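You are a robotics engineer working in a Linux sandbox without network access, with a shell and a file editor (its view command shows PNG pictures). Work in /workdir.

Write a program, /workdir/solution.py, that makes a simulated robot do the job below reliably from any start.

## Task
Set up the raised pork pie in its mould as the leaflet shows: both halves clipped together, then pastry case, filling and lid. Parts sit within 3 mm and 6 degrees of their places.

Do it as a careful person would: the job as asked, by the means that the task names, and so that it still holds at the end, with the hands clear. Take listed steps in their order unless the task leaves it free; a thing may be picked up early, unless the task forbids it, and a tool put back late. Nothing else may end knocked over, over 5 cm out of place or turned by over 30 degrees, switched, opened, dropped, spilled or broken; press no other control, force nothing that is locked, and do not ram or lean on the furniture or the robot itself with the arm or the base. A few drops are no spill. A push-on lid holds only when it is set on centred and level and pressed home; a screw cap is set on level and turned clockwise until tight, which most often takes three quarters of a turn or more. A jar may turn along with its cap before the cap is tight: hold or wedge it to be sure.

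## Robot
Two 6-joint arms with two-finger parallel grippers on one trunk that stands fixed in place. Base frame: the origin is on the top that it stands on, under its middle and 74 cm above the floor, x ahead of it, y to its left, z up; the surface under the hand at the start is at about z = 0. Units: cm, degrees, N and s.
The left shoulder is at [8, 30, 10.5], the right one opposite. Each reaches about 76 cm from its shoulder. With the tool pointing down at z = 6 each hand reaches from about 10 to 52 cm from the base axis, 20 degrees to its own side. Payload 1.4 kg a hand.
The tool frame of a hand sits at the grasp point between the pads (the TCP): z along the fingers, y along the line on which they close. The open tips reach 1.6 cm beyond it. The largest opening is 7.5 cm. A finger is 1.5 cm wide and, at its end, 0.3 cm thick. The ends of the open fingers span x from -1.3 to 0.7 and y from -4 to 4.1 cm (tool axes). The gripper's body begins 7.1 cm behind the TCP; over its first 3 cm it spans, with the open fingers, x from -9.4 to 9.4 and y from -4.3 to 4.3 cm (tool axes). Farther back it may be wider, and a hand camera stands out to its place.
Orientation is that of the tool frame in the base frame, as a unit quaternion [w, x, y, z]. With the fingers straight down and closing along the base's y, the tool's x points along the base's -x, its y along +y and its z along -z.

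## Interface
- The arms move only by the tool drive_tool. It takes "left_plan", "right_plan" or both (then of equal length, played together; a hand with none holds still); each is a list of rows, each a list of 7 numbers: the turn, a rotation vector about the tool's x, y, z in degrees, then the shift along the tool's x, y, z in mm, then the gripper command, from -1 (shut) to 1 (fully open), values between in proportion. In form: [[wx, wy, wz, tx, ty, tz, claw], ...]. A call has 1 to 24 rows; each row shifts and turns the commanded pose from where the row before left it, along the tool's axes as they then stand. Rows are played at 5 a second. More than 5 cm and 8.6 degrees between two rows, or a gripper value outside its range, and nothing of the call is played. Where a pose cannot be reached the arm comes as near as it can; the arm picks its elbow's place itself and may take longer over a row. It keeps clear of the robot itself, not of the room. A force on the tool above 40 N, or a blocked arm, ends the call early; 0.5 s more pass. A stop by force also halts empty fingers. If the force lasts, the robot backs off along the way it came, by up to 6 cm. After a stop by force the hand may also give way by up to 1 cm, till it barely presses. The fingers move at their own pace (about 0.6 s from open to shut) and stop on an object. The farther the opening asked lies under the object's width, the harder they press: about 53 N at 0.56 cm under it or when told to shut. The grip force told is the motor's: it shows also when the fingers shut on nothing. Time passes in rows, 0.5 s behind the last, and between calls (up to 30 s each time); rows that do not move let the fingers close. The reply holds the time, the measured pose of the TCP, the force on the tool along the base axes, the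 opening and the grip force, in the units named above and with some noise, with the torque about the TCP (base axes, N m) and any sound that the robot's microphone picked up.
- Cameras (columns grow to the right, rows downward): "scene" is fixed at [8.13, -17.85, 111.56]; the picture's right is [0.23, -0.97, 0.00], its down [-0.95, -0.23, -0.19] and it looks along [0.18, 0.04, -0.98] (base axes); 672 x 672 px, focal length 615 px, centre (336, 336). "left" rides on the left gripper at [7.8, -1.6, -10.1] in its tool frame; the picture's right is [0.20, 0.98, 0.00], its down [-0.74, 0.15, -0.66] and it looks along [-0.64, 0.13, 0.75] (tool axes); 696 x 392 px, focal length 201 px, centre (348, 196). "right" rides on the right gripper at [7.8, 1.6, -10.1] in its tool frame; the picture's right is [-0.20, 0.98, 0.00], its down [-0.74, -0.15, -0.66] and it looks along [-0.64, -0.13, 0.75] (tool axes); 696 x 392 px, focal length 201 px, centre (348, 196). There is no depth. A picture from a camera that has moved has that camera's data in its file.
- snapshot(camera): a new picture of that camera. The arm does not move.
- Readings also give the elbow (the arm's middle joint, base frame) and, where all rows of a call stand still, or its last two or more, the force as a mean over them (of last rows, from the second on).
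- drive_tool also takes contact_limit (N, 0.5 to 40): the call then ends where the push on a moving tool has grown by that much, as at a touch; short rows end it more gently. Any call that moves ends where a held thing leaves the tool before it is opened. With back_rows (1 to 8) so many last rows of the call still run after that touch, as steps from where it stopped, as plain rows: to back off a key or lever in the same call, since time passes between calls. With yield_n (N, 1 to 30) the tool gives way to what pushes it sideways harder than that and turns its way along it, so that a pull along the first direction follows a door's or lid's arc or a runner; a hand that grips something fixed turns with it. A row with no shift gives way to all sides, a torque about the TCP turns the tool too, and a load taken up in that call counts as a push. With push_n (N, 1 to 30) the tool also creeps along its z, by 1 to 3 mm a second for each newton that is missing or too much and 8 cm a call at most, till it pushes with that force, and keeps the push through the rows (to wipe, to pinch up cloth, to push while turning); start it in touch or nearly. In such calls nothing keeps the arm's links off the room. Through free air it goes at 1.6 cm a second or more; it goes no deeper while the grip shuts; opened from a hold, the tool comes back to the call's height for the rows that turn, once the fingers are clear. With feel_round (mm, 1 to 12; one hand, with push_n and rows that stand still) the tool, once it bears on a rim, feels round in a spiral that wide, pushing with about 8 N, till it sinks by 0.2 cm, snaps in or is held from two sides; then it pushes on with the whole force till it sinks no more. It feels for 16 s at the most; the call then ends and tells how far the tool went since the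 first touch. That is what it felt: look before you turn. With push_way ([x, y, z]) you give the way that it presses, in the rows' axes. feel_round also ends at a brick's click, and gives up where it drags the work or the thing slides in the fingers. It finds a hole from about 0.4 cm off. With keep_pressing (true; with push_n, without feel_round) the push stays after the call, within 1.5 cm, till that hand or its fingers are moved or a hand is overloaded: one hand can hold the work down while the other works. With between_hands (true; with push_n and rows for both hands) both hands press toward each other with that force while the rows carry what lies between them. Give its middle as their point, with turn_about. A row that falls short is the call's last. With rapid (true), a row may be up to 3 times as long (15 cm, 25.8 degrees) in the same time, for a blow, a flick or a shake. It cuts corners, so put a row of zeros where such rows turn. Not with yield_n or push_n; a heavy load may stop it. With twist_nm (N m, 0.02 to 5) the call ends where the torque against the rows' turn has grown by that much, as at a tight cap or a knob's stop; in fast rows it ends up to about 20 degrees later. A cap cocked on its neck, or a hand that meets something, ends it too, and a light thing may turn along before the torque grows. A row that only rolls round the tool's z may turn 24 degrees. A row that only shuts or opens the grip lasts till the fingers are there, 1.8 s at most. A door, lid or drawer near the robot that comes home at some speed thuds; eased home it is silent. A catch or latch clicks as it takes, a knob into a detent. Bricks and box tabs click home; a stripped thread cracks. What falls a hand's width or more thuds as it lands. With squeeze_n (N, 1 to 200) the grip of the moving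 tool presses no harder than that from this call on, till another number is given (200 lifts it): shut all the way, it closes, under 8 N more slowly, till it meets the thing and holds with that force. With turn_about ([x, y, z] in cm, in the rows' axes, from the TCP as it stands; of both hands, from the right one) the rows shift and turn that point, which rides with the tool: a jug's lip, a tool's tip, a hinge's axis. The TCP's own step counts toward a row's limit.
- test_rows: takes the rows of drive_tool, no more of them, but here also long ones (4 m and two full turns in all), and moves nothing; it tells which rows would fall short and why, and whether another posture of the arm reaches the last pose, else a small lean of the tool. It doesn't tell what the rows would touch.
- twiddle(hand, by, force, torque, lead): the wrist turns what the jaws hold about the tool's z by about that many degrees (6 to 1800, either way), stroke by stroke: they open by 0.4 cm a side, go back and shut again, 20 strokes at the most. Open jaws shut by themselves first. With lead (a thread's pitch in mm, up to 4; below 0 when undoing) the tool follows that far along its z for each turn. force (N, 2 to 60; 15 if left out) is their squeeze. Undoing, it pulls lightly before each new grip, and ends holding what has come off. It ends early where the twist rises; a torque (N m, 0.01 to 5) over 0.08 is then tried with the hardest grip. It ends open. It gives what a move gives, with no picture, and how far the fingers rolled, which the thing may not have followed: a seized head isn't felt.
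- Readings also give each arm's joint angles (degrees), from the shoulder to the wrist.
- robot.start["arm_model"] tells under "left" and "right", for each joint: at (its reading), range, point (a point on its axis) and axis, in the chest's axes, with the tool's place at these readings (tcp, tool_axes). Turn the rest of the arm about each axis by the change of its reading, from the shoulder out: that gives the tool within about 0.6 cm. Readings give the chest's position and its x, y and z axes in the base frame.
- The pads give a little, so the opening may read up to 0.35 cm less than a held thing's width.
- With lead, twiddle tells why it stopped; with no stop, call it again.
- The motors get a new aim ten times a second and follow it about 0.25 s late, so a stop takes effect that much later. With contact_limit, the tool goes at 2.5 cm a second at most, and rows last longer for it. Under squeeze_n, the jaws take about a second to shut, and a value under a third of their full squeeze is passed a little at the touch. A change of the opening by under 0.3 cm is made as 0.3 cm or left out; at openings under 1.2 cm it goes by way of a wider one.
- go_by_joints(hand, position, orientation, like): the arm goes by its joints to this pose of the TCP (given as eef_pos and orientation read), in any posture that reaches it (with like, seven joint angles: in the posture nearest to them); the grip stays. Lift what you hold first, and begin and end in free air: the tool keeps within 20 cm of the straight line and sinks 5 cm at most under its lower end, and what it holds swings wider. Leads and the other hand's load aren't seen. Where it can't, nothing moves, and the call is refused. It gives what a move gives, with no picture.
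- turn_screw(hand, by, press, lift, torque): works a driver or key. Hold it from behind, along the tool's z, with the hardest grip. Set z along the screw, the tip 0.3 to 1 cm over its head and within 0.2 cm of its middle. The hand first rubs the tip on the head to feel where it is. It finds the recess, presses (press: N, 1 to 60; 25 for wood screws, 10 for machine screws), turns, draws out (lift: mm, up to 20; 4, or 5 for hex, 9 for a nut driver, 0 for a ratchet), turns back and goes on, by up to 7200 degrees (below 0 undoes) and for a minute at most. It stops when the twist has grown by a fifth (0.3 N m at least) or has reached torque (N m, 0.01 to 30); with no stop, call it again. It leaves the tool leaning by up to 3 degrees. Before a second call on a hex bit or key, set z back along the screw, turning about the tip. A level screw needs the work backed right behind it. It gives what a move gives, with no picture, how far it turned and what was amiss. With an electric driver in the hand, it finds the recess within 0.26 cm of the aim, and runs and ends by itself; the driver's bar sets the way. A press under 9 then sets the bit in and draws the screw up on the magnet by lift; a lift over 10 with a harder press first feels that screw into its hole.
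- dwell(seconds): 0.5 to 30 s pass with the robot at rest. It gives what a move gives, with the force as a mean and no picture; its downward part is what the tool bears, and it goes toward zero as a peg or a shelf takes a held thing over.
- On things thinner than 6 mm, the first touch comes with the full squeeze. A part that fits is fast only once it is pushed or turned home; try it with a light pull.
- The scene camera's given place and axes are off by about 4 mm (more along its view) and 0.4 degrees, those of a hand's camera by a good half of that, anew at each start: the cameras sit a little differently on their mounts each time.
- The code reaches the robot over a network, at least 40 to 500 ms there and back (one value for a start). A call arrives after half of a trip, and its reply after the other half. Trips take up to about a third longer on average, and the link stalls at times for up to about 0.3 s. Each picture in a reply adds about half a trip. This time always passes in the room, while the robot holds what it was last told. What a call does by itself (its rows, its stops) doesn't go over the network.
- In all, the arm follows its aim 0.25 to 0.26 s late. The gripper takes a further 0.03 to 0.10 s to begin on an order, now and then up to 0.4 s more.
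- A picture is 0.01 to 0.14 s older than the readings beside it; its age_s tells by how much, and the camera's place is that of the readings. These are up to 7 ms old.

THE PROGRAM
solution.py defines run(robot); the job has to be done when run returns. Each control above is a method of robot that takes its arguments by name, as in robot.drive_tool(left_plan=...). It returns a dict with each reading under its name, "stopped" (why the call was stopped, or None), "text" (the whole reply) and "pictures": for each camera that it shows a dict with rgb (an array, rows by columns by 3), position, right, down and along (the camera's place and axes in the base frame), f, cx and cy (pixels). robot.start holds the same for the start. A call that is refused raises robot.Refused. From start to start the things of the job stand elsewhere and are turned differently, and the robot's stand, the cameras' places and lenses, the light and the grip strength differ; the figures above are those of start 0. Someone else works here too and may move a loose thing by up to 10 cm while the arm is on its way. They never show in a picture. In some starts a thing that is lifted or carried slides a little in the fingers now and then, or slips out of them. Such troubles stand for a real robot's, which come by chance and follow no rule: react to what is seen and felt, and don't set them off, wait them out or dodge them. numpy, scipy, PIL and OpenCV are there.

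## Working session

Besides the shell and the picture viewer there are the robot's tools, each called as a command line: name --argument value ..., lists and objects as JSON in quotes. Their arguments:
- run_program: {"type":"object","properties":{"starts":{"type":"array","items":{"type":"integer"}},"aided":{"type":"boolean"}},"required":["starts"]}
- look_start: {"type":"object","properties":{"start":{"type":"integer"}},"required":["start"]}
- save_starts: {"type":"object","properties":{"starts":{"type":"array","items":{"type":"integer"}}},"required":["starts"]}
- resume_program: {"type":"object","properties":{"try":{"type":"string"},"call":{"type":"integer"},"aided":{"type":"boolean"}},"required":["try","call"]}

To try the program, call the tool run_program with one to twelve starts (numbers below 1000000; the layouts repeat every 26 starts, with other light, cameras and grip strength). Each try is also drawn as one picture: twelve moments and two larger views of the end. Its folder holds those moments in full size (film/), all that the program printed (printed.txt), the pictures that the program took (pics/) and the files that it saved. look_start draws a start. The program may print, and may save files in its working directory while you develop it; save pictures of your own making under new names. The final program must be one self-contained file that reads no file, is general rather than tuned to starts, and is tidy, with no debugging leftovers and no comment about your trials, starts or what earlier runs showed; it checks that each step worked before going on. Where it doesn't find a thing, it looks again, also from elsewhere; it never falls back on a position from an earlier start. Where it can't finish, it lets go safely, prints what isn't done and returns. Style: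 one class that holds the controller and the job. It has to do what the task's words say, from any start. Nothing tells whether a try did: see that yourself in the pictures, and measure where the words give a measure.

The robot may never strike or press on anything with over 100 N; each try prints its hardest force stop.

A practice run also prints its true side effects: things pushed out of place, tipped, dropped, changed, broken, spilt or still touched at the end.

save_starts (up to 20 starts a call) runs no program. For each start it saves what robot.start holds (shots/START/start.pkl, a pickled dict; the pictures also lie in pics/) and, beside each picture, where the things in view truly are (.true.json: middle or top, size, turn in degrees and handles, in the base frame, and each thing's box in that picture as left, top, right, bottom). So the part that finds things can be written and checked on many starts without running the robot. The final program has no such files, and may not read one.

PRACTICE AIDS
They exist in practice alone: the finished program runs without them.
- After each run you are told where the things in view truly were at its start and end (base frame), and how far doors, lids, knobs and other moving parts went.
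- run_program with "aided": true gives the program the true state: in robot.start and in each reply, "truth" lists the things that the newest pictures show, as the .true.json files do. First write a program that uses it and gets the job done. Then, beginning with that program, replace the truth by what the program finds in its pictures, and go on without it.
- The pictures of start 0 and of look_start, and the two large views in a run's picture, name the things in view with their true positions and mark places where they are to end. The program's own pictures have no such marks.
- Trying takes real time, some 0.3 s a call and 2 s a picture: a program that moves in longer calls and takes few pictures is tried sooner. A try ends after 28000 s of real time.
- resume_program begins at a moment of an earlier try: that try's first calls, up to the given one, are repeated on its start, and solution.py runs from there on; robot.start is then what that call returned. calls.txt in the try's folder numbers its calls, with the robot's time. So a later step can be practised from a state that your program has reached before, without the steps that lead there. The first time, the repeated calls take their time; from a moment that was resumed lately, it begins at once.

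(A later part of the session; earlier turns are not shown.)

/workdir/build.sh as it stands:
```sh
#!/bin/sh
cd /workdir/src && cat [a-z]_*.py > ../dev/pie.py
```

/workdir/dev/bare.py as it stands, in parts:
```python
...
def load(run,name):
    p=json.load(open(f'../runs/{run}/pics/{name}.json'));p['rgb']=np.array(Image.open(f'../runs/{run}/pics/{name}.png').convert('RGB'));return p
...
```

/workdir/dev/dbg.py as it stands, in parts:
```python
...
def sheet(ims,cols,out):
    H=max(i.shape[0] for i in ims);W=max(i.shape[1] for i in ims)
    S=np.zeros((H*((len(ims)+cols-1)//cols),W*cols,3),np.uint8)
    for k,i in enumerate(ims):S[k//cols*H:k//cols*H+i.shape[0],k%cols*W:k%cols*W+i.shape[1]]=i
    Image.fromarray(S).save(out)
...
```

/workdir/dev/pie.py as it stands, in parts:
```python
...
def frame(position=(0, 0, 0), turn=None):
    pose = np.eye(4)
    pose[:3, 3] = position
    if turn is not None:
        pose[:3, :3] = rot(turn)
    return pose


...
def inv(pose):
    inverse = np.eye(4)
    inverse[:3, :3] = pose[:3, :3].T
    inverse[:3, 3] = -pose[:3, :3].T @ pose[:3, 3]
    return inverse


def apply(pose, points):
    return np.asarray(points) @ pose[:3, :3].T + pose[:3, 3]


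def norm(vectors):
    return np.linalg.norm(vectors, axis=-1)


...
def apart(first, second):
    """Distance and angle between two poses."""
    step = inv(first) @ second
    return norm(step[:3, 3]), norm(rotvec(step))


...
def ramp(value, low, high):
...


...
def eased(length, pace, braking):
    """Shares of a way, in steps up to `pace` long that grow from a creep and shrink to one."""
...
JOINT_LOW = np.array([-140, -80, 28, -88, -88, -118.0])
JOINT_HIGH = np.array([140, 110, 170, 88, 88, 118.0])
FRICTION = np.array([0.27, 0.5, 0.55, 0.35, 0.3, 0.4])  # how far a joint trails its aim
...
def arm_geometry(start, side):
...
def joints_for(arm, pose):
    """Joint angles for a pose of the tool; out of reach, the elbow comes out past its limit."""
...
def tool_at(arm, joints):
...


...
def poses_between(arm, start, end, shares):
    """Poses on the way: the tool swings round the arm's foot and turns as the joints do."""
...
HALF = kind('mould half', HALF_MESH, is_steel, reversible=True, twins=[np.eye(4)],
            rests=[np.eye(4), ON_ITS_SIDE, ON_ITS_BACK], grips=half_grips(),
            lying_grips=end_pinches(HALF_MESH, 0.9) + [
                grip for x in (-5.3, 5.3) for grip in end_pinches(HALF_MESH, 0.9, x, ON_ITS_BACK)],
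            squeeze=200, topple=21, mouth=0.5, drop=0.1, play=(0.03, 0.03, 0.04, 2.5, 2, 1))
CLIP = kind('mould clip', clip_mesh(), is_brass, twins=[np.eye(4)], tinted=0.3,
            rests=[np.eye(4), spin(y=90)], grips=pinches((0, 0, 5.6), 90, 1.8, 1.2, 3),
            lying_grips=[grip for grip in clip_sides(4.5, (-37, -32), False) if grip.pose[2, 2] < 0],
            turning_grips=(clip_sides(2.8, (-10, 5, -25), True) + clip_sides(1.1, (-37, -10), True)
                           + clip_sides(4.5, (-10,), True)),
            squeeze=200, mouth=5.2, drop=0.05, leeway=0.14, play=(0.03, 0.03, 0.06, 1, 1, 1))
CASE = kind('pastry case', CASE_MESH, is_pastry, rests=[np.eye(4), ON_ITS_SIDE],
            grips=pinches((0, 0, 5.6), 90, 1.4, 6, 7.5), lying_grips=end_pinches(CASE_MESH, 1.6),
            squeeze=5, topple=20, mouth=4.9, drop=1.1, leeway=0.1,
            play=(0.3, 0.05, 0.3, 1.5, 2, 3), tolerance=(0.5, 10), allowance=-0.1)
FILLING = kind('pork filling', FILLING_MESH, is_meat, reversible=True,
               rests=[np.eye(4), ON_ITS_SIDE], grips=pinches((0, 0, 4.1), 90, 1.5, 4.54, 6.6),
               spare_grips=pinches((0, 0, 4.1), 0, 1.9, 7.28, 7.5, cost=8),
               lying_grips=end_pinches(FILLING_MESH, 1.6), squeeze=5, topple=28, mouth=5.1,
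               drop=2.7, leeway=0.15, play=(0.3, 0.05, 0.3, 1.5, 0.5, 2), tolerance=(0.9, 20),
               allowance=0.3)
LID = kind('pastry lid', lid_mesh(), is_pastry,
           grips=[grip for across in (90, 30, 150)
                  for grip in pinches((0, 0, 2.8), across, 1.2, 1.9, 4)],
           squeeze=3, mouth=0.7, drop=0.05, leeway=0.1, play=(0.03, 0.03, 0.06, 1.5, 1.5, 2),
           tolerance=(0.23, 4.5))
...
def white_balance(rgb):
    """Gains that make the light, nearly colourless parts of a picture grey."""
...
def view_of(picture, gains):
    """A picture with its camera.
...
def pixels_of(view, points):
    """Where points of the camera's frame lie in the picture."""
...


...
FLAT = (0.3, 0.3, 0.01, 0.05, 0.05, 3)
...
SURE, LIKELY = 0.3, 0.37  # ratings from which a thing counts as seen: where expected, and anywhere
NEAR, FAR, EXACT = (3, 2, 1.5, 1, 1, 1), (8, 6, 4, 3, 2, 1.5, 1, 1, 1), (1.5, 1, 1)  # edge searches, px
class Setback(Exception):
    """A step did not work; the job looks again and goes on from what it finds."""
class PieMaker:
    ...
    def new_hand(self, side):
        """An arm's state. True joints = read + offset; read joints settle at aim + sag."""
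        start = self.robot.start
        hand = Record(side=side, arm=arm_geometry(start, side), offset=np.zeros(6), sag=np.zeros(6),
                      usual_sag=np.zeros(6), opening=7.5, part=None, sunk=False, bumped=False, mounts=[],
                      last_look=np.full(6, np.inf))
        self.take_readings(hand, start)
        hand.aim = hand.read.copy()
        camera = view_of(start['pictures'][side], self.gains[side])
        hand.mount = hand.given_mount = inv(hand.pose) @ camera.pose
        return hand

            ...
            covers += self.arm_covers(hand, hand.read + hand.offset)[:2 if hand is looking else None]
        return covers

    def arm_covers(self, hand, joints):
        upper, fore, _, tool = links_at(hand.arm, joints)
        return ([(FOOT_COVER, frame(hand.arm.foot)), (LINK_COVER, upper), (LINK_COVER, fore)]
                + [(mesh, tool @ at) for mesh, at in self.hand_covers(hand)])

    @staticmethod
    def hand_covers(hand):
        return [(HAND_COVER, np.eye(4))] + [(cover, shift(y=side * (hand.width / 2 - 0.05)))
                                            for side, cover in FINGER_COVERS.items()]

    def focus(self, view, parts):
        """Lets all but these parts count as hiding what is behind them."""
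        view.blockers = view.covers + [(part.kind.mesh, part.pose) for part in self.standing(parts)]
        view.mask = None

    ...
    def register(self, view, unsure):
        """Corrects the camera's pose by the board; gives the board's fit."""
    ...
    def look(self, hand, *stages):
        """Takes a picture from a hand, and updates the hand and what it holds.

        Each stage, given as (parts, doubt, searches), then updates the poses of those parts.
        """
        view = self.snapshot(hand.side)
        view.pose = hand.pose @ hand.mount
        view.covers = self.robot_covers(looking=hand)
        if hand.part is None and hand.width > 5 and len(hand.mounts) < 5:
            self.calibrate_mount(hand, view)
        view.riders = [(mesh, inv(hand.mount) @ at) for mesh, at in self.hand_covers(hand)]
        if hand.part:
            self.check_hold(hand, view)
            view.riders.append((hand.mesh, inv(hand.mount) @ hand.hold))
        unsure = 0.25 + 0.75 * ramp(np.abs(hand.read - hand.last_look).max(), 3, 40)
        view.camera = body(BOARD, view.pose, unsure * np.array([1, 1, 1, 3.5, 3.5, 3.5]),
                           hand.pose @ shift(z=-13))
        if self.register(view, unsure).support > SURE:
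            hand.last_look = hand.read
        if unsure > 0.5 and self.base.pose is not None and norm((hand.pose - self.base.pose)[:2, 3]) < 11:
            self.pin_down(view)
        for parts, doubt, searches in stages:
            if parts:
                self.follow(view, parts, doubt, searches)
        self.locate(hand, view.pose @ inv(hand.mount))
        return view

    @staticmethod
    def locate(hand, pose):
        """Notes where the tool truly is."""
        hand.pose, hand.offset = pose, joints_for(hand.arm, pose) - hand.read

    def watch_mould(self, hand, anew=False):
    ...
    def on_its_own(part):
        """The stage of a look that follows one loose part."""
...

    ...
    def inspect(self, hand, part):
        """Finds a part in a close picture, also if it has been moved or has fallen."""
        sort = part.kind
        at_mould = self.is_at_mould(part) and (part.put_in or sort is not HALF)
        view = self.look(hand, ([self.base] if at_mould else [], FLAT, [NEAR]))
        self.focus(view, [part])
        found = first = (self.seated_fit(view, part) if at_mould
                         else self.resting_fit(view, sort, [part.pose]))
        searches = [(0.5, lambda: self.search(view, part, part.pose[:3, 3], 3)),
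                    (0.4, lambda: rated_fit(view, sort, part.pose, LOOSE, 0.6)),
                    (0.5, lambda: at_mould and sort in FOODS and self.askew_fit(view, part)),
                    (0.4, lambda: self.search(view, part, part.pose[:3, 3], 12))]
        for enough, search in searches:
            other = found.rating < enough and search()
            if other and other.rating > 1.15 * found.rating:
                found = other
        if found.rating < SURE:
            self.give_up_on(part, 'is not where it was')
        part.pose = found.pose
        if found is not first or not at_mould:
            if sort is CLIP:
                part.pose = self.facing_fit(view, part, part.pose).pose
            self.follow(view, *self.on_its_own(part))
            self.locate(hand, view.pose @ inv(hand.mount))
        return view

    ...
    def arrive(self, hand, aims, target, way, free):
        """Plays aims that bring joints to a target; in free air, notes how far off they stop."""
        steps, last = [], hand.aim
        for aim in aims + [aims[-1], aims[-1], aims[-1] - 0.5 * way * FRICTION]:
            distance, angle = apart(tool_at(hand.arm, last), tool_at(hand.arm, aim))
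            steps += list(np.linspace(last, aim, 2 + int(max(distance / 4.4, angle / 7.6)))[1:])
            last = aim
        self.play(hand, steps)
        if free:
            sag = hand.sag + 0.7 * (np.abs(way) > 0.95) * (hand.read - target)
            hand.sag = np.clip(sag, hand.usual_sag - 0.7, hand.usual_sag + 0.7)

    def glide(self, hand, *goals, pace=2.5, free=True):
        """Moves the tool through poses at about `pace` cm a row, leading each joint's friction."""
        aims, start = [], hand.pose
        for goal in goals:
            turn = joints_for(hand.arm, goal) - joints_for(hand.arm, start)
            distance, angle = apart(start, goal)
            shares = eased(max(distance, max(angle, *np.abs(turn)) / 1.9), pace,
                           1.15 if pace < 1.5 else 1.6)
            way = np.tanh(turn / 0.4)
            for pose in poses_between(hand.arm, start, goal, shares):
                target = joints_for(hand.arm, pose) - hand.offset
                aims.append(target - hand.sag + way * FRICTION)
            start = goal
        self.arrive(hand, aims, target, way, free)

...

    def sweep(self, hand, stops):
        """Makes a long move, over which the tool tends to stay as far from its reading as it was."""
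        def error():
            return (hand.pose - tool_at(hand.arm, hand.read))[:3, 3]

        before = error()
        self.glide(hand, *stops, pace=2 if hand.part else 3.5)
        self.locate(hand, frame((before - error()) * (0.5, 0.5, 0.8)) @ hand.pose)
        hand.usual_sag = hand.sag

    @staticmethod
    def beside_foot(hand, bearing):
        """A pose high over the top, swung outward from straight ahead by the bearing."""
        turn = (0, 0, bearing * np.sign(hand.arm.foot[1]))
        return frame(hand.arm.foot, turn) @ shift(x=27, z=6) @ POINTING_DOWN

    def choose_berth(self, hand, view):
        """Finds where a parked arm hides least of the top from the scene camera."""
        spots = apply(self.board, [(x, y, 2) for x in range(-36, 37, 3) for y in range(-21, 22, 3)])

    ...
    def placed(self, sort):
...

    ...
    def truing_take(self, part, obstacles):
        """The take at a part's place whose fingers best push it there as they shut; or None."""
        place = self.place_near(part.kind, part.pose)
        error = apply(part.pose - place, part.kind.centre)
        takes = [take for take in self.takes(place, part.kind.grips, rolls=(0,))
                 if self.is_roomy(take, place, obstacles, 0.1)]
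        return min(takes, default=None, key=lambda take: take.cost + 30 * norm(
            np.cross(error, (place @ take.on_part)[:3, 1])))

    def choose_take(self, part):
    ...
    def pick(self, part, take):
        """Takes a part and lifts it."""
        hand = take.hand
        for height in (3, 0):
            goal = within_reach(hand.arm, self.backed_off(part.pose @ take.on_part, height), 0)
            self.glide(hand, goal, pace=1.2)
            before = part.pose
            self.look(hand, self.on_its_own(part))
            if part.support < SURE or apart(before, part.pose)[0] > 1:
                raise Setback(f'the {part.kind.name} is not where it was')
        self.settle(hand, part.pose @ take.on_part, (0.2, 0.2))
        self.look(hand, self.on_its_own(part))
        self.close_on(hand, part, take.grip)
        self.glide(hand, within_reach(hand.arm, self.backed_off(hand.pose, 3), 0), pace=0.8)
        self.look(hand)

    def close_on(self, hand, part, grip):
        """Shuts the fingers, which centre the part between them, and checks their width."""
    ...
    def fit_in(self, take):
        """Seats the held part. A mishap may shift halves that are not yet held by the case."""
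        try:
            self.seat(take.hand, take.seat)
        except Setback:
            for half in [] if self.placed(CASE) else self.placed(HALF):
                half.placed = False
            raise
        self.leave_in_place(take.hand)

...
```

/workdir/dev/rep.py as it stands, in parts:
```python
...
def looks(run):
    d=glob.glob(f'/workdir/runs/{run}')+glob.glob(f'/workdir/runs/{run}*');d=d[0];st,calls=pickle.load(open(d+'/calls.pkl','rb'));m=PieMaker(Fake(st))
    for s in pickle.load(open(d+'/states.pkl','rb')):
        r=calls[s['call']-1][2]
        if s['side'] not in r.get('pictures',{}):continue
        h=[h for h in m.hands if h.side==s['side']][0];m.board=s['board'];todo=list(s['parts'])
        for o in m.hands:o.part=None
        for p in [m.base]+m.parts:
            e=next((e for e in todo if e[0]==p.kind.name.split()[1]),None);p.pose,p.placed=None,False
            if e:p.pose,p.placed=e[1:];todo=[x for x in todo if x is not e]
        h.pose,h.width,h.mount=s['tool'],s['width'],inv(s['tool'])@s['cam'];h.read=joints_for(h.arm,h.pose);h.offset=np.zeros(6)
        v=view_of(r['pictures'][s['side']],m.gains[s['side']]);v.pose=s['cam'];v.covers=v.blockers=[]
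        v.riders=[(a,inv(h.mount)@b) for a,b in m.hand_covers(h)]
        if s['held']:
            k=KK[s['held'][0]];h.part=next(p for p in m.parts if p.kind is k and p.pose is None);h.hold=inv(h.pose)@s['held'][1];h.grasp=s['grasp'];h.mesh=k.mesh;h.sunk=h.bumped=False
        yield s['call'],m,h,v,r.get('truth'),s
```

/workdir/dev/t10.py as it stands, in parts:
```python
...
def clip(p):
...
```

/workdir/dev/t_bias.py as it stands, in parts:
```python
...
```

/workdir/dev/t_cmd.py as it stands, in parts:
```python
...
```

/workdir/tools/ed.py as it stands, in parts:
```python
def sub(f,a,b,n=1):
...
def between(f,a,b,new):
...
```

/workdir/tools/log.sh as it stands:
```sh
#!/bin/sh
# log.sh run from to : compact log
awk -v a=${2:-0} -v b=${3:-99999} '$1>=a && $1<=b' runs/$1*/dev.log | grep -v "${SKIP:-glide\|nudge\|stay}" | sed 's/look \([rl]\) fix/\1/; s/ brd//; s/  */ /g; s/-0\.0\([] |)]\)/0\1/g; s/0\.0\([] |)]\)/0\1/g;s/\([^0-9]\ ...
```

```bash
cd /workdir && SKIP="stay" W=190 tools/log.sh 030_start15 289 387 | grep -v "half\b.*TRUE"
```

```text
290 glide r 3 [ 1. -57. 16.] miss [ .22 -.07 .16]
291 stock clip off [ 1. -. -.] 178 (0, 0)
291 take clip left 2.7 [.48 -.00 5.40|31.3 0 177.3] [-57. 32. 76. 56. 12. 35.]
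294 glide l 1 [29. -8. 13.] miss [-.74 1.62 .05]
295 l 1.34 .79
295 facing x [-. -1. -.] z [ . -. 1.] s.45
295 inspect clip .46 [11.29 -5.56 1.50|0 0 -1.3] e(0 -.1 0 1 0/0)
295 take clip left 1.5 [-.48 .00 5.40|0 -20 0] aside [-57. 31. 77. 55. 11. 32.]
296 glide l 1 [29. -8. 10.] miss [-1.02 1.83 -.34]
297 l .37 .87 clip .49/.9[11.19 -5.57 -1.3] e(0 0 0 1 0/0)
298 glide l 1 [29. -8. 7.] miss [-1.1 1.48 .22]
299 l .04 .88 clip .38/.9[11.24 -5.60 -1.9] e(0 .4 -.1 1 0/8)
300 nudge J2 .51(-.59) J3 .00(+.48) J4 -4.41(+4.17) J5 .00(-.20)
301 nudge J2 .29(+.03) J4 -4.63(+4.53)
302 nudge J2 .00(+.23) J4 -4.45(+4.63)
303 l .01 .88 clip .42/.9[11.36 -5.70 1.1] e(.1 -.2 0 0 0/1)
304 fingers 0 -> 1.09 52.2 N
305 glide l 1 [28. -6. 10.] miss [-1.1 1.71 -.35]
306 l .05 .87 held .35 at [9.31 -7.98 2.56|-3.7 4.2 -.9] e(-.1 .1 .1 -5 6/5) Fz-1.0
310 glide l 3 [43. 25. 9.] miss [-1.72 -.14 -.06]
311 l .98 .87 held .35 at [-24.45 5.83 2.86|-1.4 6.3 169.0] e(0 -.1 .1 -5 5/5) Fz-.2
312 glide l 1 [43. 25. 7.] miss [-1.76 .09 -.03]
313 l .19 .89 held .33 at [-24.27 6.78 .67|-.1 6.7 169.6] e(0 -.1 .1 -5 5/5) Fz.2
314 nudge J2 1.00(-.53) J3 .00(+.35) J4 .00(-.25)
315 fingers 2.4 -> 2.39 0 N
316 glide l 1 [41. 25. 10.] miss [-.17 .05 .08]
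318 glide l 3 [-11. 51. 16.] miss [-.88 1.45 -.47]
319 stock
319 take clip left 3.3 [.61 -.00 5.38|15.7 0 179.3] [-6. 18. 95. 67. 10. 94.]
322 glide l 1 [41. 28. 13.] miss [ .38 -.04 .17]
323 l .26 .74
323 facing x [.1 1. . ] z [-. -. 1.] s.54
323 inspect clip .54 [-24.09 6.65 1.50|0 0 175.5] e(0 -.4 0 3 0/0)
323 take clip left 3.2 [.61 -.00 5.38|15.7 0 179.3] [-6. 18. 95. 66. 10. 88.]
324 glide l 1 [41. 28. 10.] miss [-2.19 .24 .04]
325 l .17 .69 clip .52/1.0[-24.08 6.65 173.0] e(.1 -.4 0 -0 0/0)
326 glide l 1 [41. 28. 7.] miss [-1.93 .15 .27]
327 l .11 .65 clip .21/.8[-24.08 6.65 173.0] e(-.4 -.3 -.1 -0 0/10)
327 SETBACK the mould clip is not where it was
328 glide l 1 [39. 28. 11.] miss [ .11 -.08 . ]
331 glide l 3 [-11. 51. 16.] miss [-.9 1.5 -.38]
332 stock
332 take clip left 3.5 [.48 -.00 5.40|31.3 0 177.3] [-1. 19. 94. 69. 20. 95.]
335 glide l 1 [41. 28. 13.] miss [ 1.23 -.1 .22]
336 l .31 .67
336 facing x [. 1. .] z [-. . 1.] s.57
336 inspect clip .55 [-24.29 6.58 1.50|0 0 176.6] e(0 -.2 0 4 0/0)
336 take clip left 3.4 [.48 -.00 5.40|31.3 0 177.3] [-1. 18. 95. 67. 20. 92.]
337 glide l 1 [41. 28. 10.] miss [-2.41 .03 .13]
338 l .25 .62 clip .55/1.0[-24.31 6.59 174.1] e(0 -.2 0 1 0/0)
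339 glide l 1 [41. 28. 7.] miss [-2.6 -.03 .2 ]
340 l .03 .62 clip .38/.7[-24.18 6.72 173.5] e(-.1 -.2 0 0 0/4)
341 nudge J2 -.28(-.03) J3 .00(+.20) J4 -6.39(+5.79)
342 nudge J4 -5.98(+5.71)
343 nudge J4 -5.79(+5.79)
344 l .08 .59 clip .30/.6[-24.04 6.76 173.3] e(-.2 -.4 -.1 0 0/6)
345 fingers 0 -> 0 37.3 N
345 SETBACK the fingers missed the mould clip
346 fingers 1.2 -> 1.2 .1 N
347 glide l 1 [39. 28. 11.] miss [ 1.16 -.06 -.29]
350 glide l 3 [-11. 51. 16.] miss [-1.13 1.58 -.48]
351 stock
351 take clip left 4.3 [.61 -.00 5.38|15.7 0 179.3] [-6. 18. 95. 67. 10. 90.]
354 glide l 1 [41. 28. 13.] miss [ .63 -.05 .18]
355 l .10 .74
355 facing x [.1 1. . ] z [-. . 1.] s.59
355 inspect clip .59 [-24.08 6.56 1.50|0 0 172.7] e(0 -.4 0 -0 0/0)
355 take clip left 4.3 [.61 -.00 5.38|15.7 0 179.3] [-6. 18. 96. 67. 10. 91.]
356 glide l 1 [41. 28. 10.] miss [-2.66 .24 .28]
357 l .25 .68 clip .50/.9[-24.08 6.60 172.4] e(0 -.4 0 -1 0/0)
358 glide l 1 [41. 28. 7.] miss [-2.83 .2 .17]
359 l .06 .64 clip .50/.6[-23.89 6.71 171.9] e(0 -.6 0 -1 0/2)
360 nudge J2 -.42(+.06) J4 -6.87(+6.55) J5 .40(+.20)
361 nudge J4 -6.57(+6.54)
362 nudge J4 -6.54(+6.53)
363 l .06 .64 clip .50/.6[-23.90 6.73 170.5] e(-.1 -.6 0 -2 0/3)
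364 fingers 0 -> 0 37.7 N
364 SETBACK the fingers missed the mould clip
365 fingers 1.2 -> 1.2 0 N
366 glide l 1 [39. 28. 11.] miss [ .98 -.12 .03]
369 glide l 3 [-11. 51. 16.] miss [-.98 1.4 -.57]
370 stock clip off [ . . -.] -171 (0, 0)
370 take clip left 4.8 [.48 -.00 5.40|31.3 0 177.3] [ -7. 20. 93. 71. -20. -100.]
372 glide l 1 [41. 27. 13.] miss [ 2.16 -.3 .42]
373 l .32 .87
373 facing x [.1 1. . ] z [-. -. 1.] s.56
373 inspect clip .56 [-24.48 6.59 1.50|0 0 173.9] e(-.1 0 0 1 0/0)
373 take clip left 4.5 [.48 -.00 5.40|31.3 0 177.3] [-1. 19. 95. 69. 20. 95.]
375 glide l 1 [41. 28. 13.] miss [ .82 -.13 -.2 ]
376 l .59 .68
376 facing x [ . 1. -.] z [-. . 1.] s.62
376 inspect clip .61 [-24.33 6.59 1.50|0 0 175.9] e(-.1 -.2 0 3 0/0)
376 take clip left 4.4 [.48 -.00 5.40|31.3 0 177.3] [-1. 18. 95. 68. 20. 93.]
377 glide l 1 [41. 28. 10.] miss [-2.47 .12 .26]
378 l .18 .63 clip .60/1.0[-24.29 6.60 173.7] e(-.1 -.2 0 1 0/0)
379 glide l 1 [41. 28. 7.] miss [-3.81 .15 .28]
380 l .13 .62 clip .61/.9[-24.29 6.62 173.2] e(-.1 -.2 0 0 0/0)
381 nudge J2 -.72(-.15) J4 -8.65(+8.46) J5 .41(+.17)
382 nudge J3 .00(-.17) J4 -8.63(+8.70) J5 -.32(+.30) J6 .00(+.18)
383 nudge J2 .00(-.18) J3 .00(+.21) J4 -8.50(+8.27) J5 -.29(-.04)
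384 l .03 .60 clip .60/.9[-24.29 6.62 173.3] e(-.1 -.2 0 0 0/0)
385 fingers 0 -> 0 36.4 N
385 SETBACK the fingers missed the mould clip
386 fingers 1.2 -> 1.2 .1 N
387 glide l 1 [38. 28. 12.] miss [ 2.78 .04 -.26]
387 Traceback (most recent call last):
```

```bash
cd /workdir/dev && export OMP_NUM_THREADS=1 && cat > t_mem.py <<'E'
import sys,pickle,glob,re,os
from pie import *
np.set_printoptions(precision=2,suppress=True,linewidth=200)
if not os.path.exists('/tmp/mem.pkl'):
  D=[]
  for d in sorted(glob.glob('../runs/02[4-8]*')+glob.glob('../runs/030*')):
    if not os.path.exists(d+'/states.pkl'):continue
    start,calls=pickle.load(open(d+'/calls.pkl','rb'));S=pickle.load(open(d+'/states.pkl','rb'))
    log={int(m[0]):(float(m[1]),float(m[2])) for m in re.findall(r'^ *(\d+) +look . fix ([\d.]+) brd ([\d.]+)',open(d+'/dev.log').read(),re.M)}
    for side in('left','right'):
        arm=arm_geometry(start,side);L=[]
        for s in S:
            if s['side']!=side or s['call'] not in log:continue
            r=[c[2] for c in calls[:s['call']] if side+'_eef_pos' in c[2]]
            r=r[-1] if r else start
            T=frame(r[side+'_eef_pos']);T[:3,:3]=Rotation.from_quat(np.roll(r[side+'_orientation'],-1)).as_matrix()
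            L.append(dict(call=s['call'],read=joints_for(arm,T),tool=s['tool'],fix=log[s['call']][0],brd=log[s['call']][1]))
        D.append((d,side,arm,L))
  pickle.dump(D,open('/tmp/mem.pkl','wb'))
D=pickle.load(open('/tmp/mem.pkl','rb'))
R={}
def add(k,T,tool):R.setdefault(k,[]).append(apart(T,tool))
for d,side,arm,L in D:
    for l in L:l['off']=joints_for(arm,l['tool'])-l['read'];l['err']=(l['tool']-tool_at(arm,l['read']))[:3,3]
    for i in range(1,len(L)-2):
        l=L[i]
        if L[i]['call']-L[i-1]['call']<3 or np.abs(l['read']-L[i-1]['read']).max()<10:continue
        j=i+2 if np.abs(L[i+2]['read']-l['read']).max()<20 else i
        l2=L[j];rd,tool=l2['read'],l2['tool']
        R.setdefault('log',[]).append((l['fix'],0))
        add('zero',tool_at(arm,rd),tool);add('last',tool_at(arm,rd+L[i-1]['off']),tool)
        past=[p for p in L[:i] if p['brd']>.6]
        if not past:continue
        dist=np.array([norm((p['read']-rd)*(1,1,1,.5,.5,.3)) for p in past])
        add('nearest',tool_at(arm,rd+past[dist.argmin()]['off']),tool)
        for pw in(2,4):
            w=1/(dist+8)**pw;w/=w.sum();off=w@np.array([p['off'] for p in past]);T=tool_at(arm,rd+off);add(f'idw{pw}',T,tool)
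            e=w@np.array([p['err'] for p in past]);T2=T.copy();T2[:3,3]=.5*(T[:3,3]+tool_at(arm,rd)[:3,3]+e);add(f'idw{pw}mix',T2,tool)
            T2=T.copy();T2[:3,3]=tool_at(arm,rd)[:3,3]+e;add(f'idw{pw}cart',T2,tool)
for k,v in R.items():v=np.array(v);print(k,len(v),'pos',np.percentile(v[:,0],[50,90,99]),'rot',np.percentile(v[:,1],[50,90,99]))
E
python3 t_mem.py
```

```text
log 340 pos [0.61 1.34 2.34] rot [0. 0. 0.]
zero 340 pos [0.77 1.93 3.21] rot [3.22 5.32 6.52]
last 340 pos [0.78 1.61 3.15] rot [0.9  2.18 2.78]
nearest 338 pos [0.35 1.04 2.18] rot [0.44 1.38 2.53]
idw2 338 pos [0.36 1.12 2.38] rot [0.52 1.29 2.22]
idw2mix 338 pos [0.34 0.95 1.79] rot [0.52 1.29 2.22]
idw2cart 338 pos [0.36 1.08 1.97] rot [0.52 1.29 2.22]
idw4 338 pos [0.33 1.05 2.07] rot [0.44 1.29 2.1 ]
idw4mix 338 pos [0.3  0.91 1.59] rot [0.44 1.29 2.1 ]
idw4cart 338 pos [0.3  1.   1.77] rot [0.44 1.29 2.1 ]
```

```bash
cd /workdir && cp -r src /tmp/src_ctx10a && PYTHONPATH=tools python3 - <<'E'
from ed import *
sub(E_ if 'E_' in globals() else E, '''        if free:
            sag = hand.sag + 0.7 * (np.abs(way) > 0.95) * (hand.read - target)
''','''        if free:
            telling = (np.abs(way) > 0.95) & (aims[-1] > JOINT_LOW + 1) & (aims[-1] < JOINT_HIGH - 1)
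            sag = hand.sag + 0.7 * telling * (hand.read - target)
''')
E
cat tools/ed.py; cat dev/dbg.py | head -60; cat tools/zoom.py
```

```text
def sub(f,a,b,n=1):
    s=open(f).read();assert s.count(a)>=1,(f,a);open(f,'w').write(s.replace(a,b) if n==0 else s.replace(a,b,n))
def between(f,a,b,new):
    s=open(f).read();i=s.index(a);j=s.index(b,i) if b else len(s);open(f,'w').write(s[:i]+new+s[j:])
A,B,C,D,E,F,G=['/workdir/src/'+n+'.py' for n in 'a_geometry b_shapes c_vision d_see e_move f_plan g_job'.split()];H='/workdir/dev/harness.py'
from pie import *
from PIL import Image
np.set_printoptions(precision=2,suppress=True,linewidth=200)
def draw(v,items,sc=2,box=None,text=''):
    im=cv2.resize(np.clip(v.image,0,255).astype(np.uint8),None,fx=sc,fy=sc,interpolation=cv2.INTER_CUBIC)
    for m,T,*col in items:
        P,D=outline(v,m,T,2.5);P=apply(T,P);P=P[in_sight(v,P,[(a,b) for a,b,*_ in items if b is not T])]
        for q in (pixels_of(v,apply(inv(v.pose),P))+.5)*sc-.5:
            cv2.circle(im,(int(round(q[0]*16)),int(round(q[1]*16))),10 if sc<4 else 18,col[0] if col else (0,255,0),-1,cv2.LINE_AA,4)
    if box is not None: im=np.ascontiguousarray(im[int(box[1]*sc):int(box[3]*sc),int(box[0]*sc):int(box[2]*sc)])
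    if text:cv2.putText(im,text,(4,18),0,.6,(0,0,0),4);cv2.putText(im,text,(4,18),0,.6,(255,255,0),1)
    return im
def sheet(ims,cols,out):
    H=max(i.shape[0] for i in ims);W=max(i.shape[1] for i in ims)
    S=np.zeros((H*((len(ims)+cols-1)//cols),W*cols,3),np.uint8)
    for k,i in enumerate(ims):S[k//cols*H:k//cols*H+i.shape[0],k%cols*W:k%cols*W+i.shape[1]]=i
    Image.fromarray(S).save(out)
def vs_truth(m,part,things,rel=True):
    """position error (cm, board-relative), yaw error, (tilt, true tilt)"""
    b=[t for t in things if 'board' in t['name']]
    A=frame((*b[0]['centre'][:2],0),(0,0,b[0]['yaw']))@inv(m.board) if b else np.eye(4)
    b=[t for t in things if 'base' in t['name']]
    if rel and b and part.kind is not BASE and m.base.pose is not None and norm((part.pose-m.base.pose)[:2,3])<9:
        A=frame((*b[0]['centre'][:2],1.5),(0,0,b[0]['yaw']))@inv(m.base.pose)
    P=A@part.pose;mid=part.kind.mesh.middle.copy()
    if part.kind is LID:mid[2]=1.4
    c=apply(P,mid);ts=[t for t in things if t['name']==part.kind.name]
    if not ts:return None
    t=min(ts,key=lambda t:norm(c-t['centre']));per=360 if part.kind in(HALF,CLIP) and t['tilt']<60 else 180
    return c-t['centre'],(heading(P)-t['yaw']+per/2)%per-per/2,(round(tilt(P)),t['tilt'])
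def true_on_base(T):
    b=[t for t in T or [] if t['name']=='mould base']
    if not b:return ''
    B=inv(frame((*b[0]['centre'][:2],1.5),(0,0,b[0]['yaw'])));out=[]
    for t in T:
        n=t['name'].split()[1];c=apply(B,t['centre'])
        if n in('base','prep') or abs(c[0])>8 or abs(c[1])>4.5:continue
        want={'half':(0,1.65,2.9),'clip':(6.15,0,3.1),'case':(0,0,3.5),'filling':(0,0,3.25),'lid':(0,0,7.0)}[n]
        d=c-np.array(want)*(np.sign(c[0]) or 1,np.sign(c[1]) or 1,1)
        out.append('%s(%.2g %.2g %.1f %d/%d)'%(n[:3],*d.round(2)+0.,(t['yaw']-b[0]['yaw']+90)%180-90,t['tilt']))
    return ' '.join(out)
import sys,numpy as np,cv2
from PIL import Image,ImageDraw
# out cols width gamma file:x0,y0,x1,y1 ...
out=sys.argv[1];cols=int(sys.argv[2]);W=int(sys.argv[3]);g=float(sys.argv[4]);cs=[]
for it in sys.argv[5:]:
    f,b=it.split(':');b=[int(x) for x in b.split(',')]
    im=Image.open(f).convert('RGB').crop(b);im=Image.fromarray((255*(np.asarray(im)/255.)**g).astype(np.uint8));s=W/im.width
    c=im.resize((W,int(im.height*s)),Image.BICUBIC);ImageDraw.Draw(c).text((5,5),f.split('/')[-1],fill=(255,255,0),font_size=16);cs.append(c)
H=max(c.height for c in cs);S=Image.new('RGB',(W*cols,H*((len(cs)+cols-1)//cols)))
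for i,c in enumerate(cs): S.paste(c,((i%cols)*W,(i//cols)*H))
S.save(out)
```

```bash
cd /workdir && PYTHONPATH=tools python3 - <<'EOF'
from ed import *
between(E,'    def glide(self, hand','    @staticmethod\n    def key_points','''    def glide(self, hand, *goals, pace=2.5, free=True, offset=None):
        """Moves the tool through poses at about `pace` cm a row, leading each joint's friction.

        On the way, the offset of the hand's readings goes over into the one that is given.
        """
        targets, leads, start = [], [], hand.pose
        for goal in goals:
            turn = joints_for(hand.arm, goal) - joints_for(hand.arm, start)
            distance, angle = apart(start, goal)
            shares = eased(max(distance, max(angle, *np.abs(turn)) / 1.9), pace,
                           1.15 if pace < 1.5 else 1.6)
            way = np.tanh(turn / 0.4)
            targets += [joints_for(hand.arm, pose)
                        for pose in poses_between(hand.arm, start, goal, shares)]
            leads += [way * FRICTION] * len(shares)
            start = goal
        offset = hand.offset if offset is None else offset
        targets = targets - np.linspace(hand.offset, offset, len(targets))
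        self.arrive(hand, list(targets - hand.sag + leads), targets[-1], way, free)
        self.locate(hand, tool_at(hand.arm, hand.read + offset))

''')
between(E,'    def sweep(self, hand, stops):','    @staticmethod\n    def beside_foot','''    def sweep(self, hand, stops):
        self.glide(hand, *stops, pace=2 if hand.part else 3.5,
                   offset=self.expected_offset(hand, stops[-1]))
        hand.usual_sag = hand.sag

    @staticmethod
    def expected_offset(hand, goal):
        """How the readings will be off at a far pose, by how they were off in like postures."""
        if not hand.sightings:
            return hand.offset
        read = joints_for(hand.arm, goal) - hand.offset
        reads, offsets, errors = map(np.array, zip(*hand.sightings))
        weights = (8 + norm((reads - read) * (1, 1, 1, 0.5, 0.5, 0.3))) ** -4
        pose = tool_at(hand.arm, read + np.average(offsets, 0, weights))
        shifted = tool_at(hand.arm, read)[:3, 3] + np.average(errors, 0, weights)
        pose[:3, 3] = (pose[:3, 3] + shifted) / 2
        return joints_for(hand.arm, pose) - read

''')
sub(D,'''        if self.register(view, unsure).support > SURE:
            hand.last_look = hand.read
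''','''        support = self.register(view, unsure).support
''')
sub(D,'''        self.locate(hand, view.pose @ inv(hand.mount))
        return view

    @staticmethod
    def locate''','''        self.locate(hand, view.pose @ inv(hand.mount))
        if support > SURE:
            error = (hand.pose - tool_at(hand.arm, hand.read))[:3, 3]
            hand.sightings.append((hand.read, hand.offset, error))
        return view

    @staticmethod
    def locate''')
sub(D,'''        unsure = 0.25 + 0.75 * ramp(np.abs(hand.read - hand.last_look).max(), 3, 40)
''','''        moved = np.abs(hand.read - hand.sightings[-1][0]).max() if hand.sightings else math.inf
        unsure = 0.25 + 0.75 * ramp(moved, 3, 40)
''')
sub(D,'''usual_sag=np.zeros(6), opening=7.5, part=None, sunk=False, bumped=False, mounts=[],
                      last_look=np.full(6, np.inf))''','''usual_sag=np.zeros(6), opening=7.5, part=None, sunk=False, bumped=False,
                      mounts=[], sightings=[])''')
sub(D,"view = self.look(hand, ([self.base] if at_mould else [], FLAT, [NEAR]))","view = self.look(hand, ([self.base] if at_mould else [], FLAT, [NEAR, FAR]))")
sub(F,'''        return min(takes, default=None, key=lambda take: take.cost + 30 * norm(
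            np.cross(error, (place @ take.on_part)[:3, 1])))
''','''
        def cost(take):
            askew = norm(np.cross(error, (place @ take.on_part)[:3, 1]))
            return take.cost + 30 * askew + 0.15 * apart(take.hand.pose, place)[0]

        return min(takes, default=None, key=cost)
''')
sub(G,'''            for half in [] if self.placed(CASE) else self.placed(HALF):
                half.placed = False
            raise
''','''            if not self.placed(CASE) and norm((take.hand.pose - self.base.pose)[:2, 3]) < 10:
                for half in self.placed(HALF):
                    half.placed = False
            raise
''')
sub(G,'''        self.look(hand, self.on_its_own(part))
        self.close_on(hand, part, take.grip)
''','''        self.look(hand, self.on_its_own(part))
        if apart(hand.pose, part.pose @ take.on_part)[0] > 0.9:
            raise Setback('the hand cannot be lined up')
        self.close_on(hand, part, take.grip)
''')
EOF
./build.sh; grep -n "last_look" dev/*.py src/*.py | grep -v "^dev/pie"; 
python3 tools/zoom.py /tmp/z.png 4 480 0.8 runs/030_start13/ov/128.jpg:500,250,900,600 runs/030_start13/ov/131.jpg:500,250,900,600 runs/030_start13/ov/153.jpg:500,250,900,600 runs/030_start13/ov/155.jpg:500,250,900,600 runs/030_start13/ov/214.jpg:500,250,900,600 runs/030_start13/ov/216.jpg:500,250,900,600 runs/030_start13/ov/242.jpg:500,250,900,600 runs/030_start13/ov/167.jpg:500,250,900,600; ls runs/030_start13/pics | head -5; ls runs/030_start13/pics | wc -l
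```

```text
000_left.json
000_left.png
000_right.json
000_right.png
000_scene.json
248
```

View /tmp/z.png

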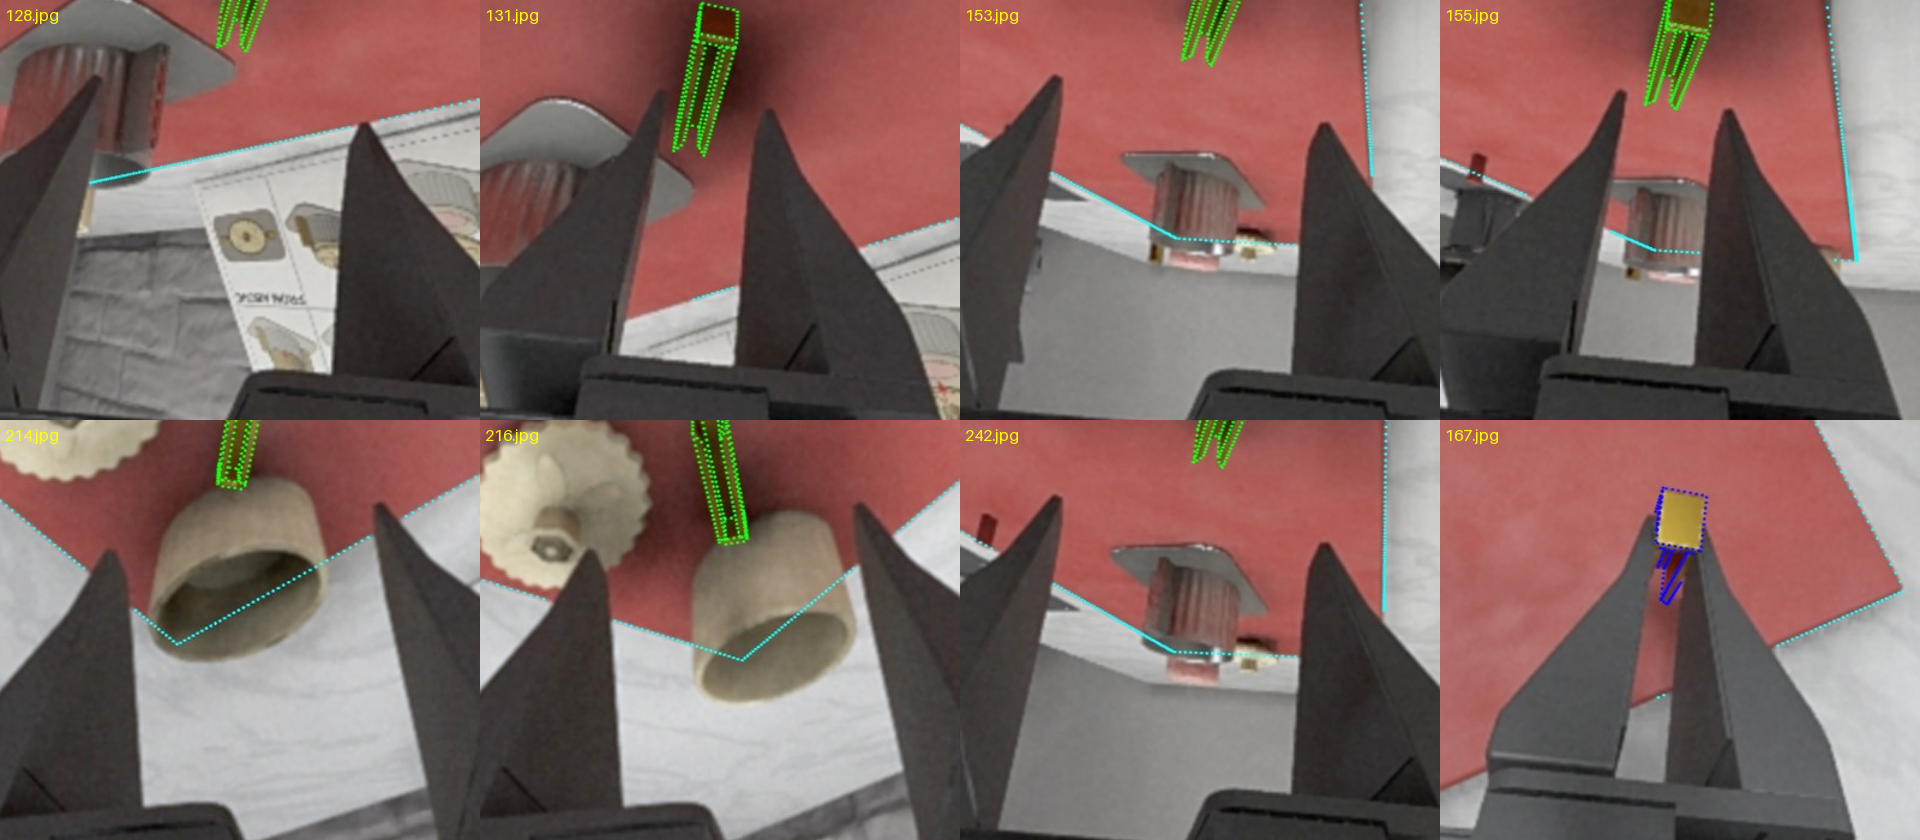

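```bash
cd /workdir/dev && export OMP_NUM_THREADS=1 && cat rep.py t_clip.py; cat > t_crop.py <<'E'
import sys,pickle,glob
from dbg import *
d=glob.glob('../runs/'+sys.argv[1]+'*')[0];name=sys.argv[2];cs=[int(x) for x in sys.argv[3:]]
start,calls=pickle.load(open(d+'/calls.pkl','rb'));S=pickle.load(open(d+'/states.pkl','rb'))
ims=[]
for s in S:
    if s['call'] not in cs:continue
    pic=calls[s['call']-1][2]['pictures'][s['side']];v=view_of(pic,white_balance(start['pictures'][s['side']]['rgb']));v.pose=s['cam']
    K={k.name.split()[1]:k for k in(HALF,CLIP,CASE,FILLING,LID)}[name]
    P=[p for n,p,_ in s['parts'] if n==name]+([s['held'][1]] if s['held'] else [])
    p=min(P,key=lambda p:norm((p-s['tool'])[:3,3]));c=pixels_of(v,apply(inv(v.pose)@p,K.mesh.middle)).round().astype(int)
    r=50 if name=='clip' else 90;im=np.pad(np.clip(v.image,0,255),((r,r),(r,r),(0,0)))[c[1]:c[1]+2*r,c[0]:c[0]+2*r]
    im=cv2.resize((255*(im/255)**.7).astype(np.uint8),(400,400),interpolation=cv2.INTER_CUBIC);cv2.putText(im,str(s['call']),(4,18),0,.6,(255,255,0),1);ims.append(im)
sheet(ims,4,'/tmp/z.png')
E
python3 t_crop.py 030_start13 clip 128 131 133 153 155 214 216 218 242 244 179 262
```

```text
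"""replay helper: world(run) -> iterate looks with a PieMaker set to the recorded state"""
import sys,pickle,glob
from dbg import *
class Fake:
    def __init__(s,st):s.start=st
KK={k.name.split()[1]:k for k in(BASE,HALF,CLIP,CASE,FILLING,LID)}
def looks(run):
    d=glob.glob(f'/workdir/runs/{run}')+glob.glob(f'/workdir/runs/{run}*');d=d[0];st,calls=pickle.load(open(d+'/calls.pkl','rb'));m=PieMaker(Fake(st))
    for s in pickle.load(open(d+'/states.pkl','rb')):
        r=calls[s['call']-1][2]
        if s['side'] not in r.get('pictures',{}):continue
        h=[h for h in m.hands if h.side==s['side']][0];m.board=s['board'];todo=list(s['parts'])
        for o in m.hands:o.part=None
        for p in [m.base]+m.parts:
            e=next((e for e in todo if e[0]==p.kind.name.split()[1]),None);p.pose,p.placed=None,False
            if e:p.pose,p.placed=e[1:];todo=[x for x in todo if x is not e]
        h.pose,h.width,h.mount=s['tool'],s['width'],inv(s['tool'])@s['cam'];h.read=joints_for(h.arm,h.pose);h.offset=np.zeros(6)
        v=view_of(r['pictures'][s['side']],m.gains[s['side']]);v.pose=s['cam'];v.covers=v.blockers=[]
        v.riders=[(a,inv(h.mount)@b) for a,b in m.hand_covers(h)]
        if s['held']:
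            k=KK[s['held'][0]];h.part=next(p for p in m.parts if p.kind is k and p.pose is None);h.hold=inv(h.pose)@s['held'][1];h.grasp=s['grasp'];h.mesh=k.mesh;h.sunk=h.bumped=False
        yield s['call'],m,h,v,r.get('truth'),s
from rep import *
from t_bias import mkview
def slot(view,pose):
    end=np.sign(apply(inv(pose),view.pose[:3,3])[0])
    pts=np.array([[(.8*end,y,z) for z in np.linspace(2.5,4.8,8)] for y in(0,-.45,.45)])
    c=sample(view.image,pixels_of(view,apply(inv(view.pose)@pose,pts))).sum(-1).mean(1)
    return -end*ramp(1-c[0]/c[1:].min(),.08,.3)
def cap(view,pose):
    pts=np.array([oblong(-.65,.65,-.45,.45,5.6),oblong(-.95,.95,-.75,.75,5.6)])
    c=sample(view.image,pixels_of(view,apply(inv(view.pose)@pose,pts)))
    return (ramp(c[0,:,1]/(c[0,:,0]+1),.55,.75)*is_brass(c[0])).mean()
for o in pickle.load(open('/tmp/clip.pkl','rb')):
    v=mkview(o);P=max((rated_fit(v,CLIP,o['true']@shift(x,y),RESTING,.5) for x in(-1,0,1) for y in(-1,0,1)),key=lambda f:f.rating);P=levelled(P.pose,1.5);P[:3,:3]=o['true'][:3,:3]
    R=[rated_fit(v,CLIP,P@spin(z=a),(.3,.3,.01,.05,.05,10),.3) for a in range(10,360,20)];out=[]
    for w,u in((.15,0),(.15,.2)):
        sc=[(f.support+w*slot(v,f.pose)+u*cap(v,f.pose),heading(inv(P)@f.pose)) for f in R]
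        out.append('%.2f'%(max(s for s,a in sc if abs(a)<12)-max(s for s,a in sc if abs(a)>20)))
    print(o['run'][1:3]+o['run'][9:],o['call'],*out,end=' | ')
```

View /tmp/z.png

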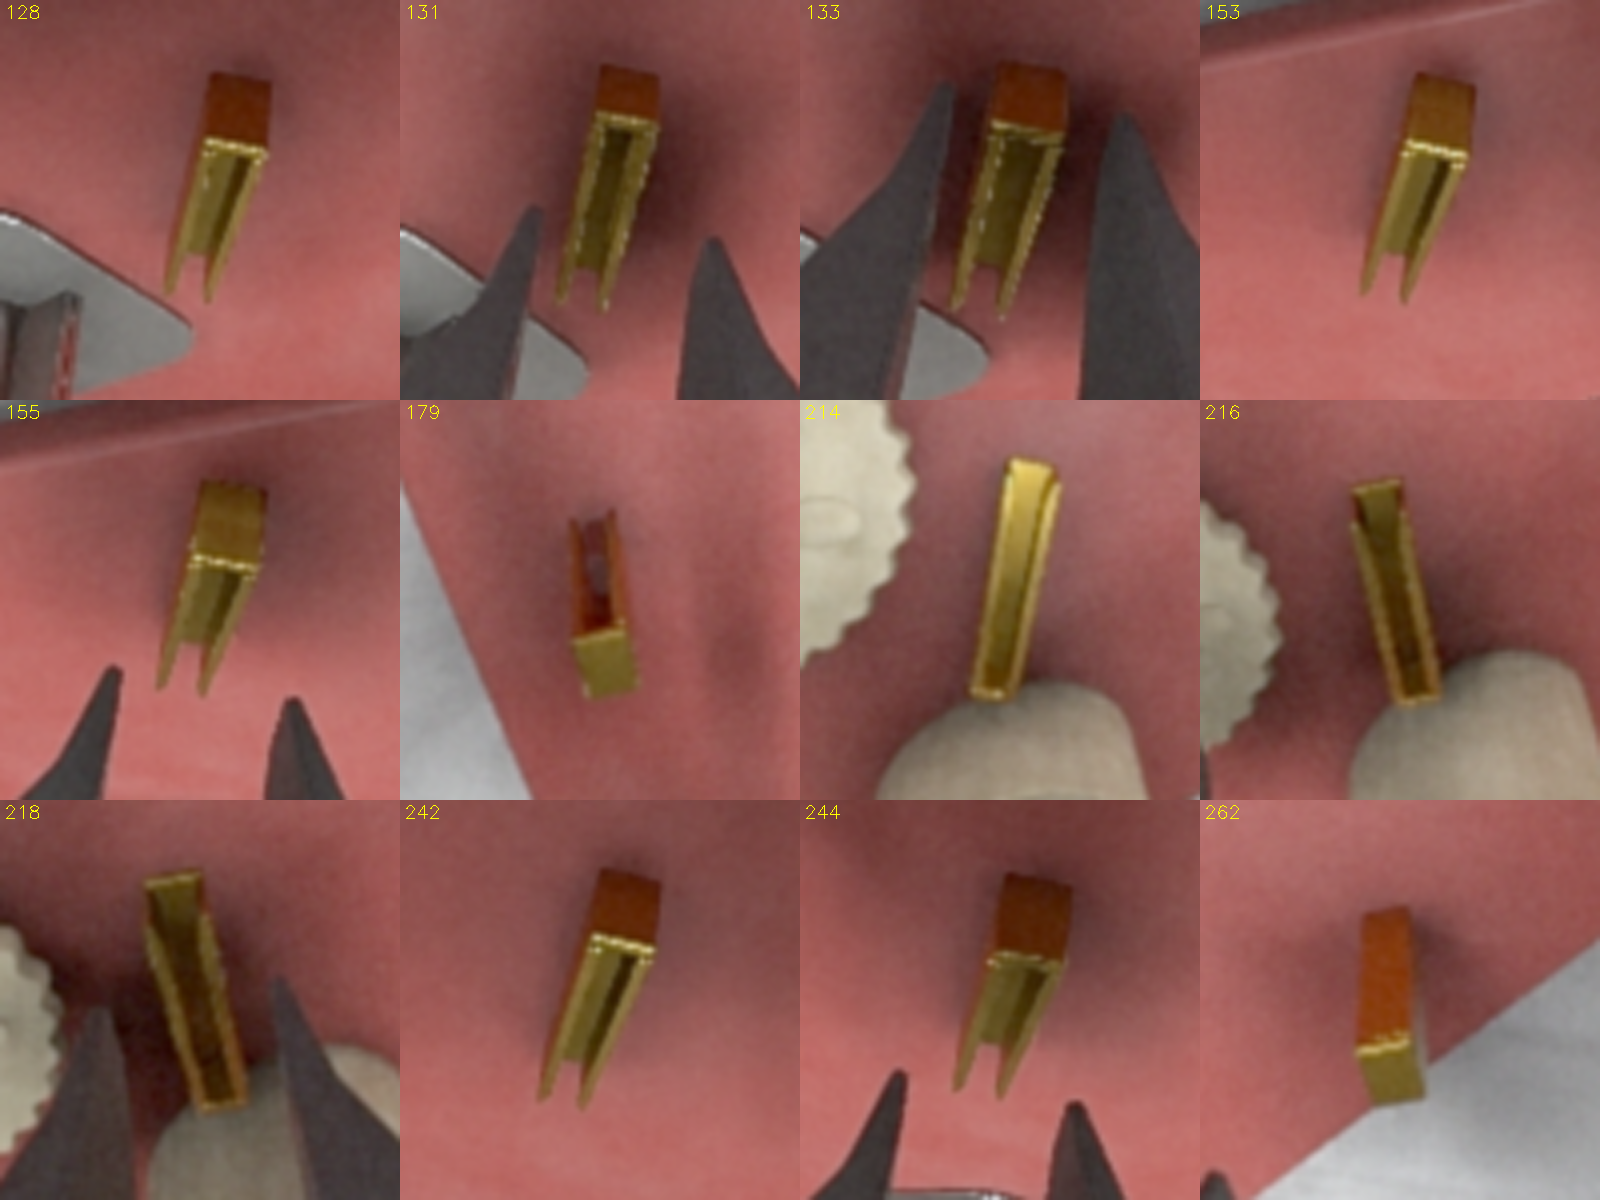

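```bash
cd /workdir && echo '{}' > dev/inject.json && ./build.sh
```

```text
(no output)
```

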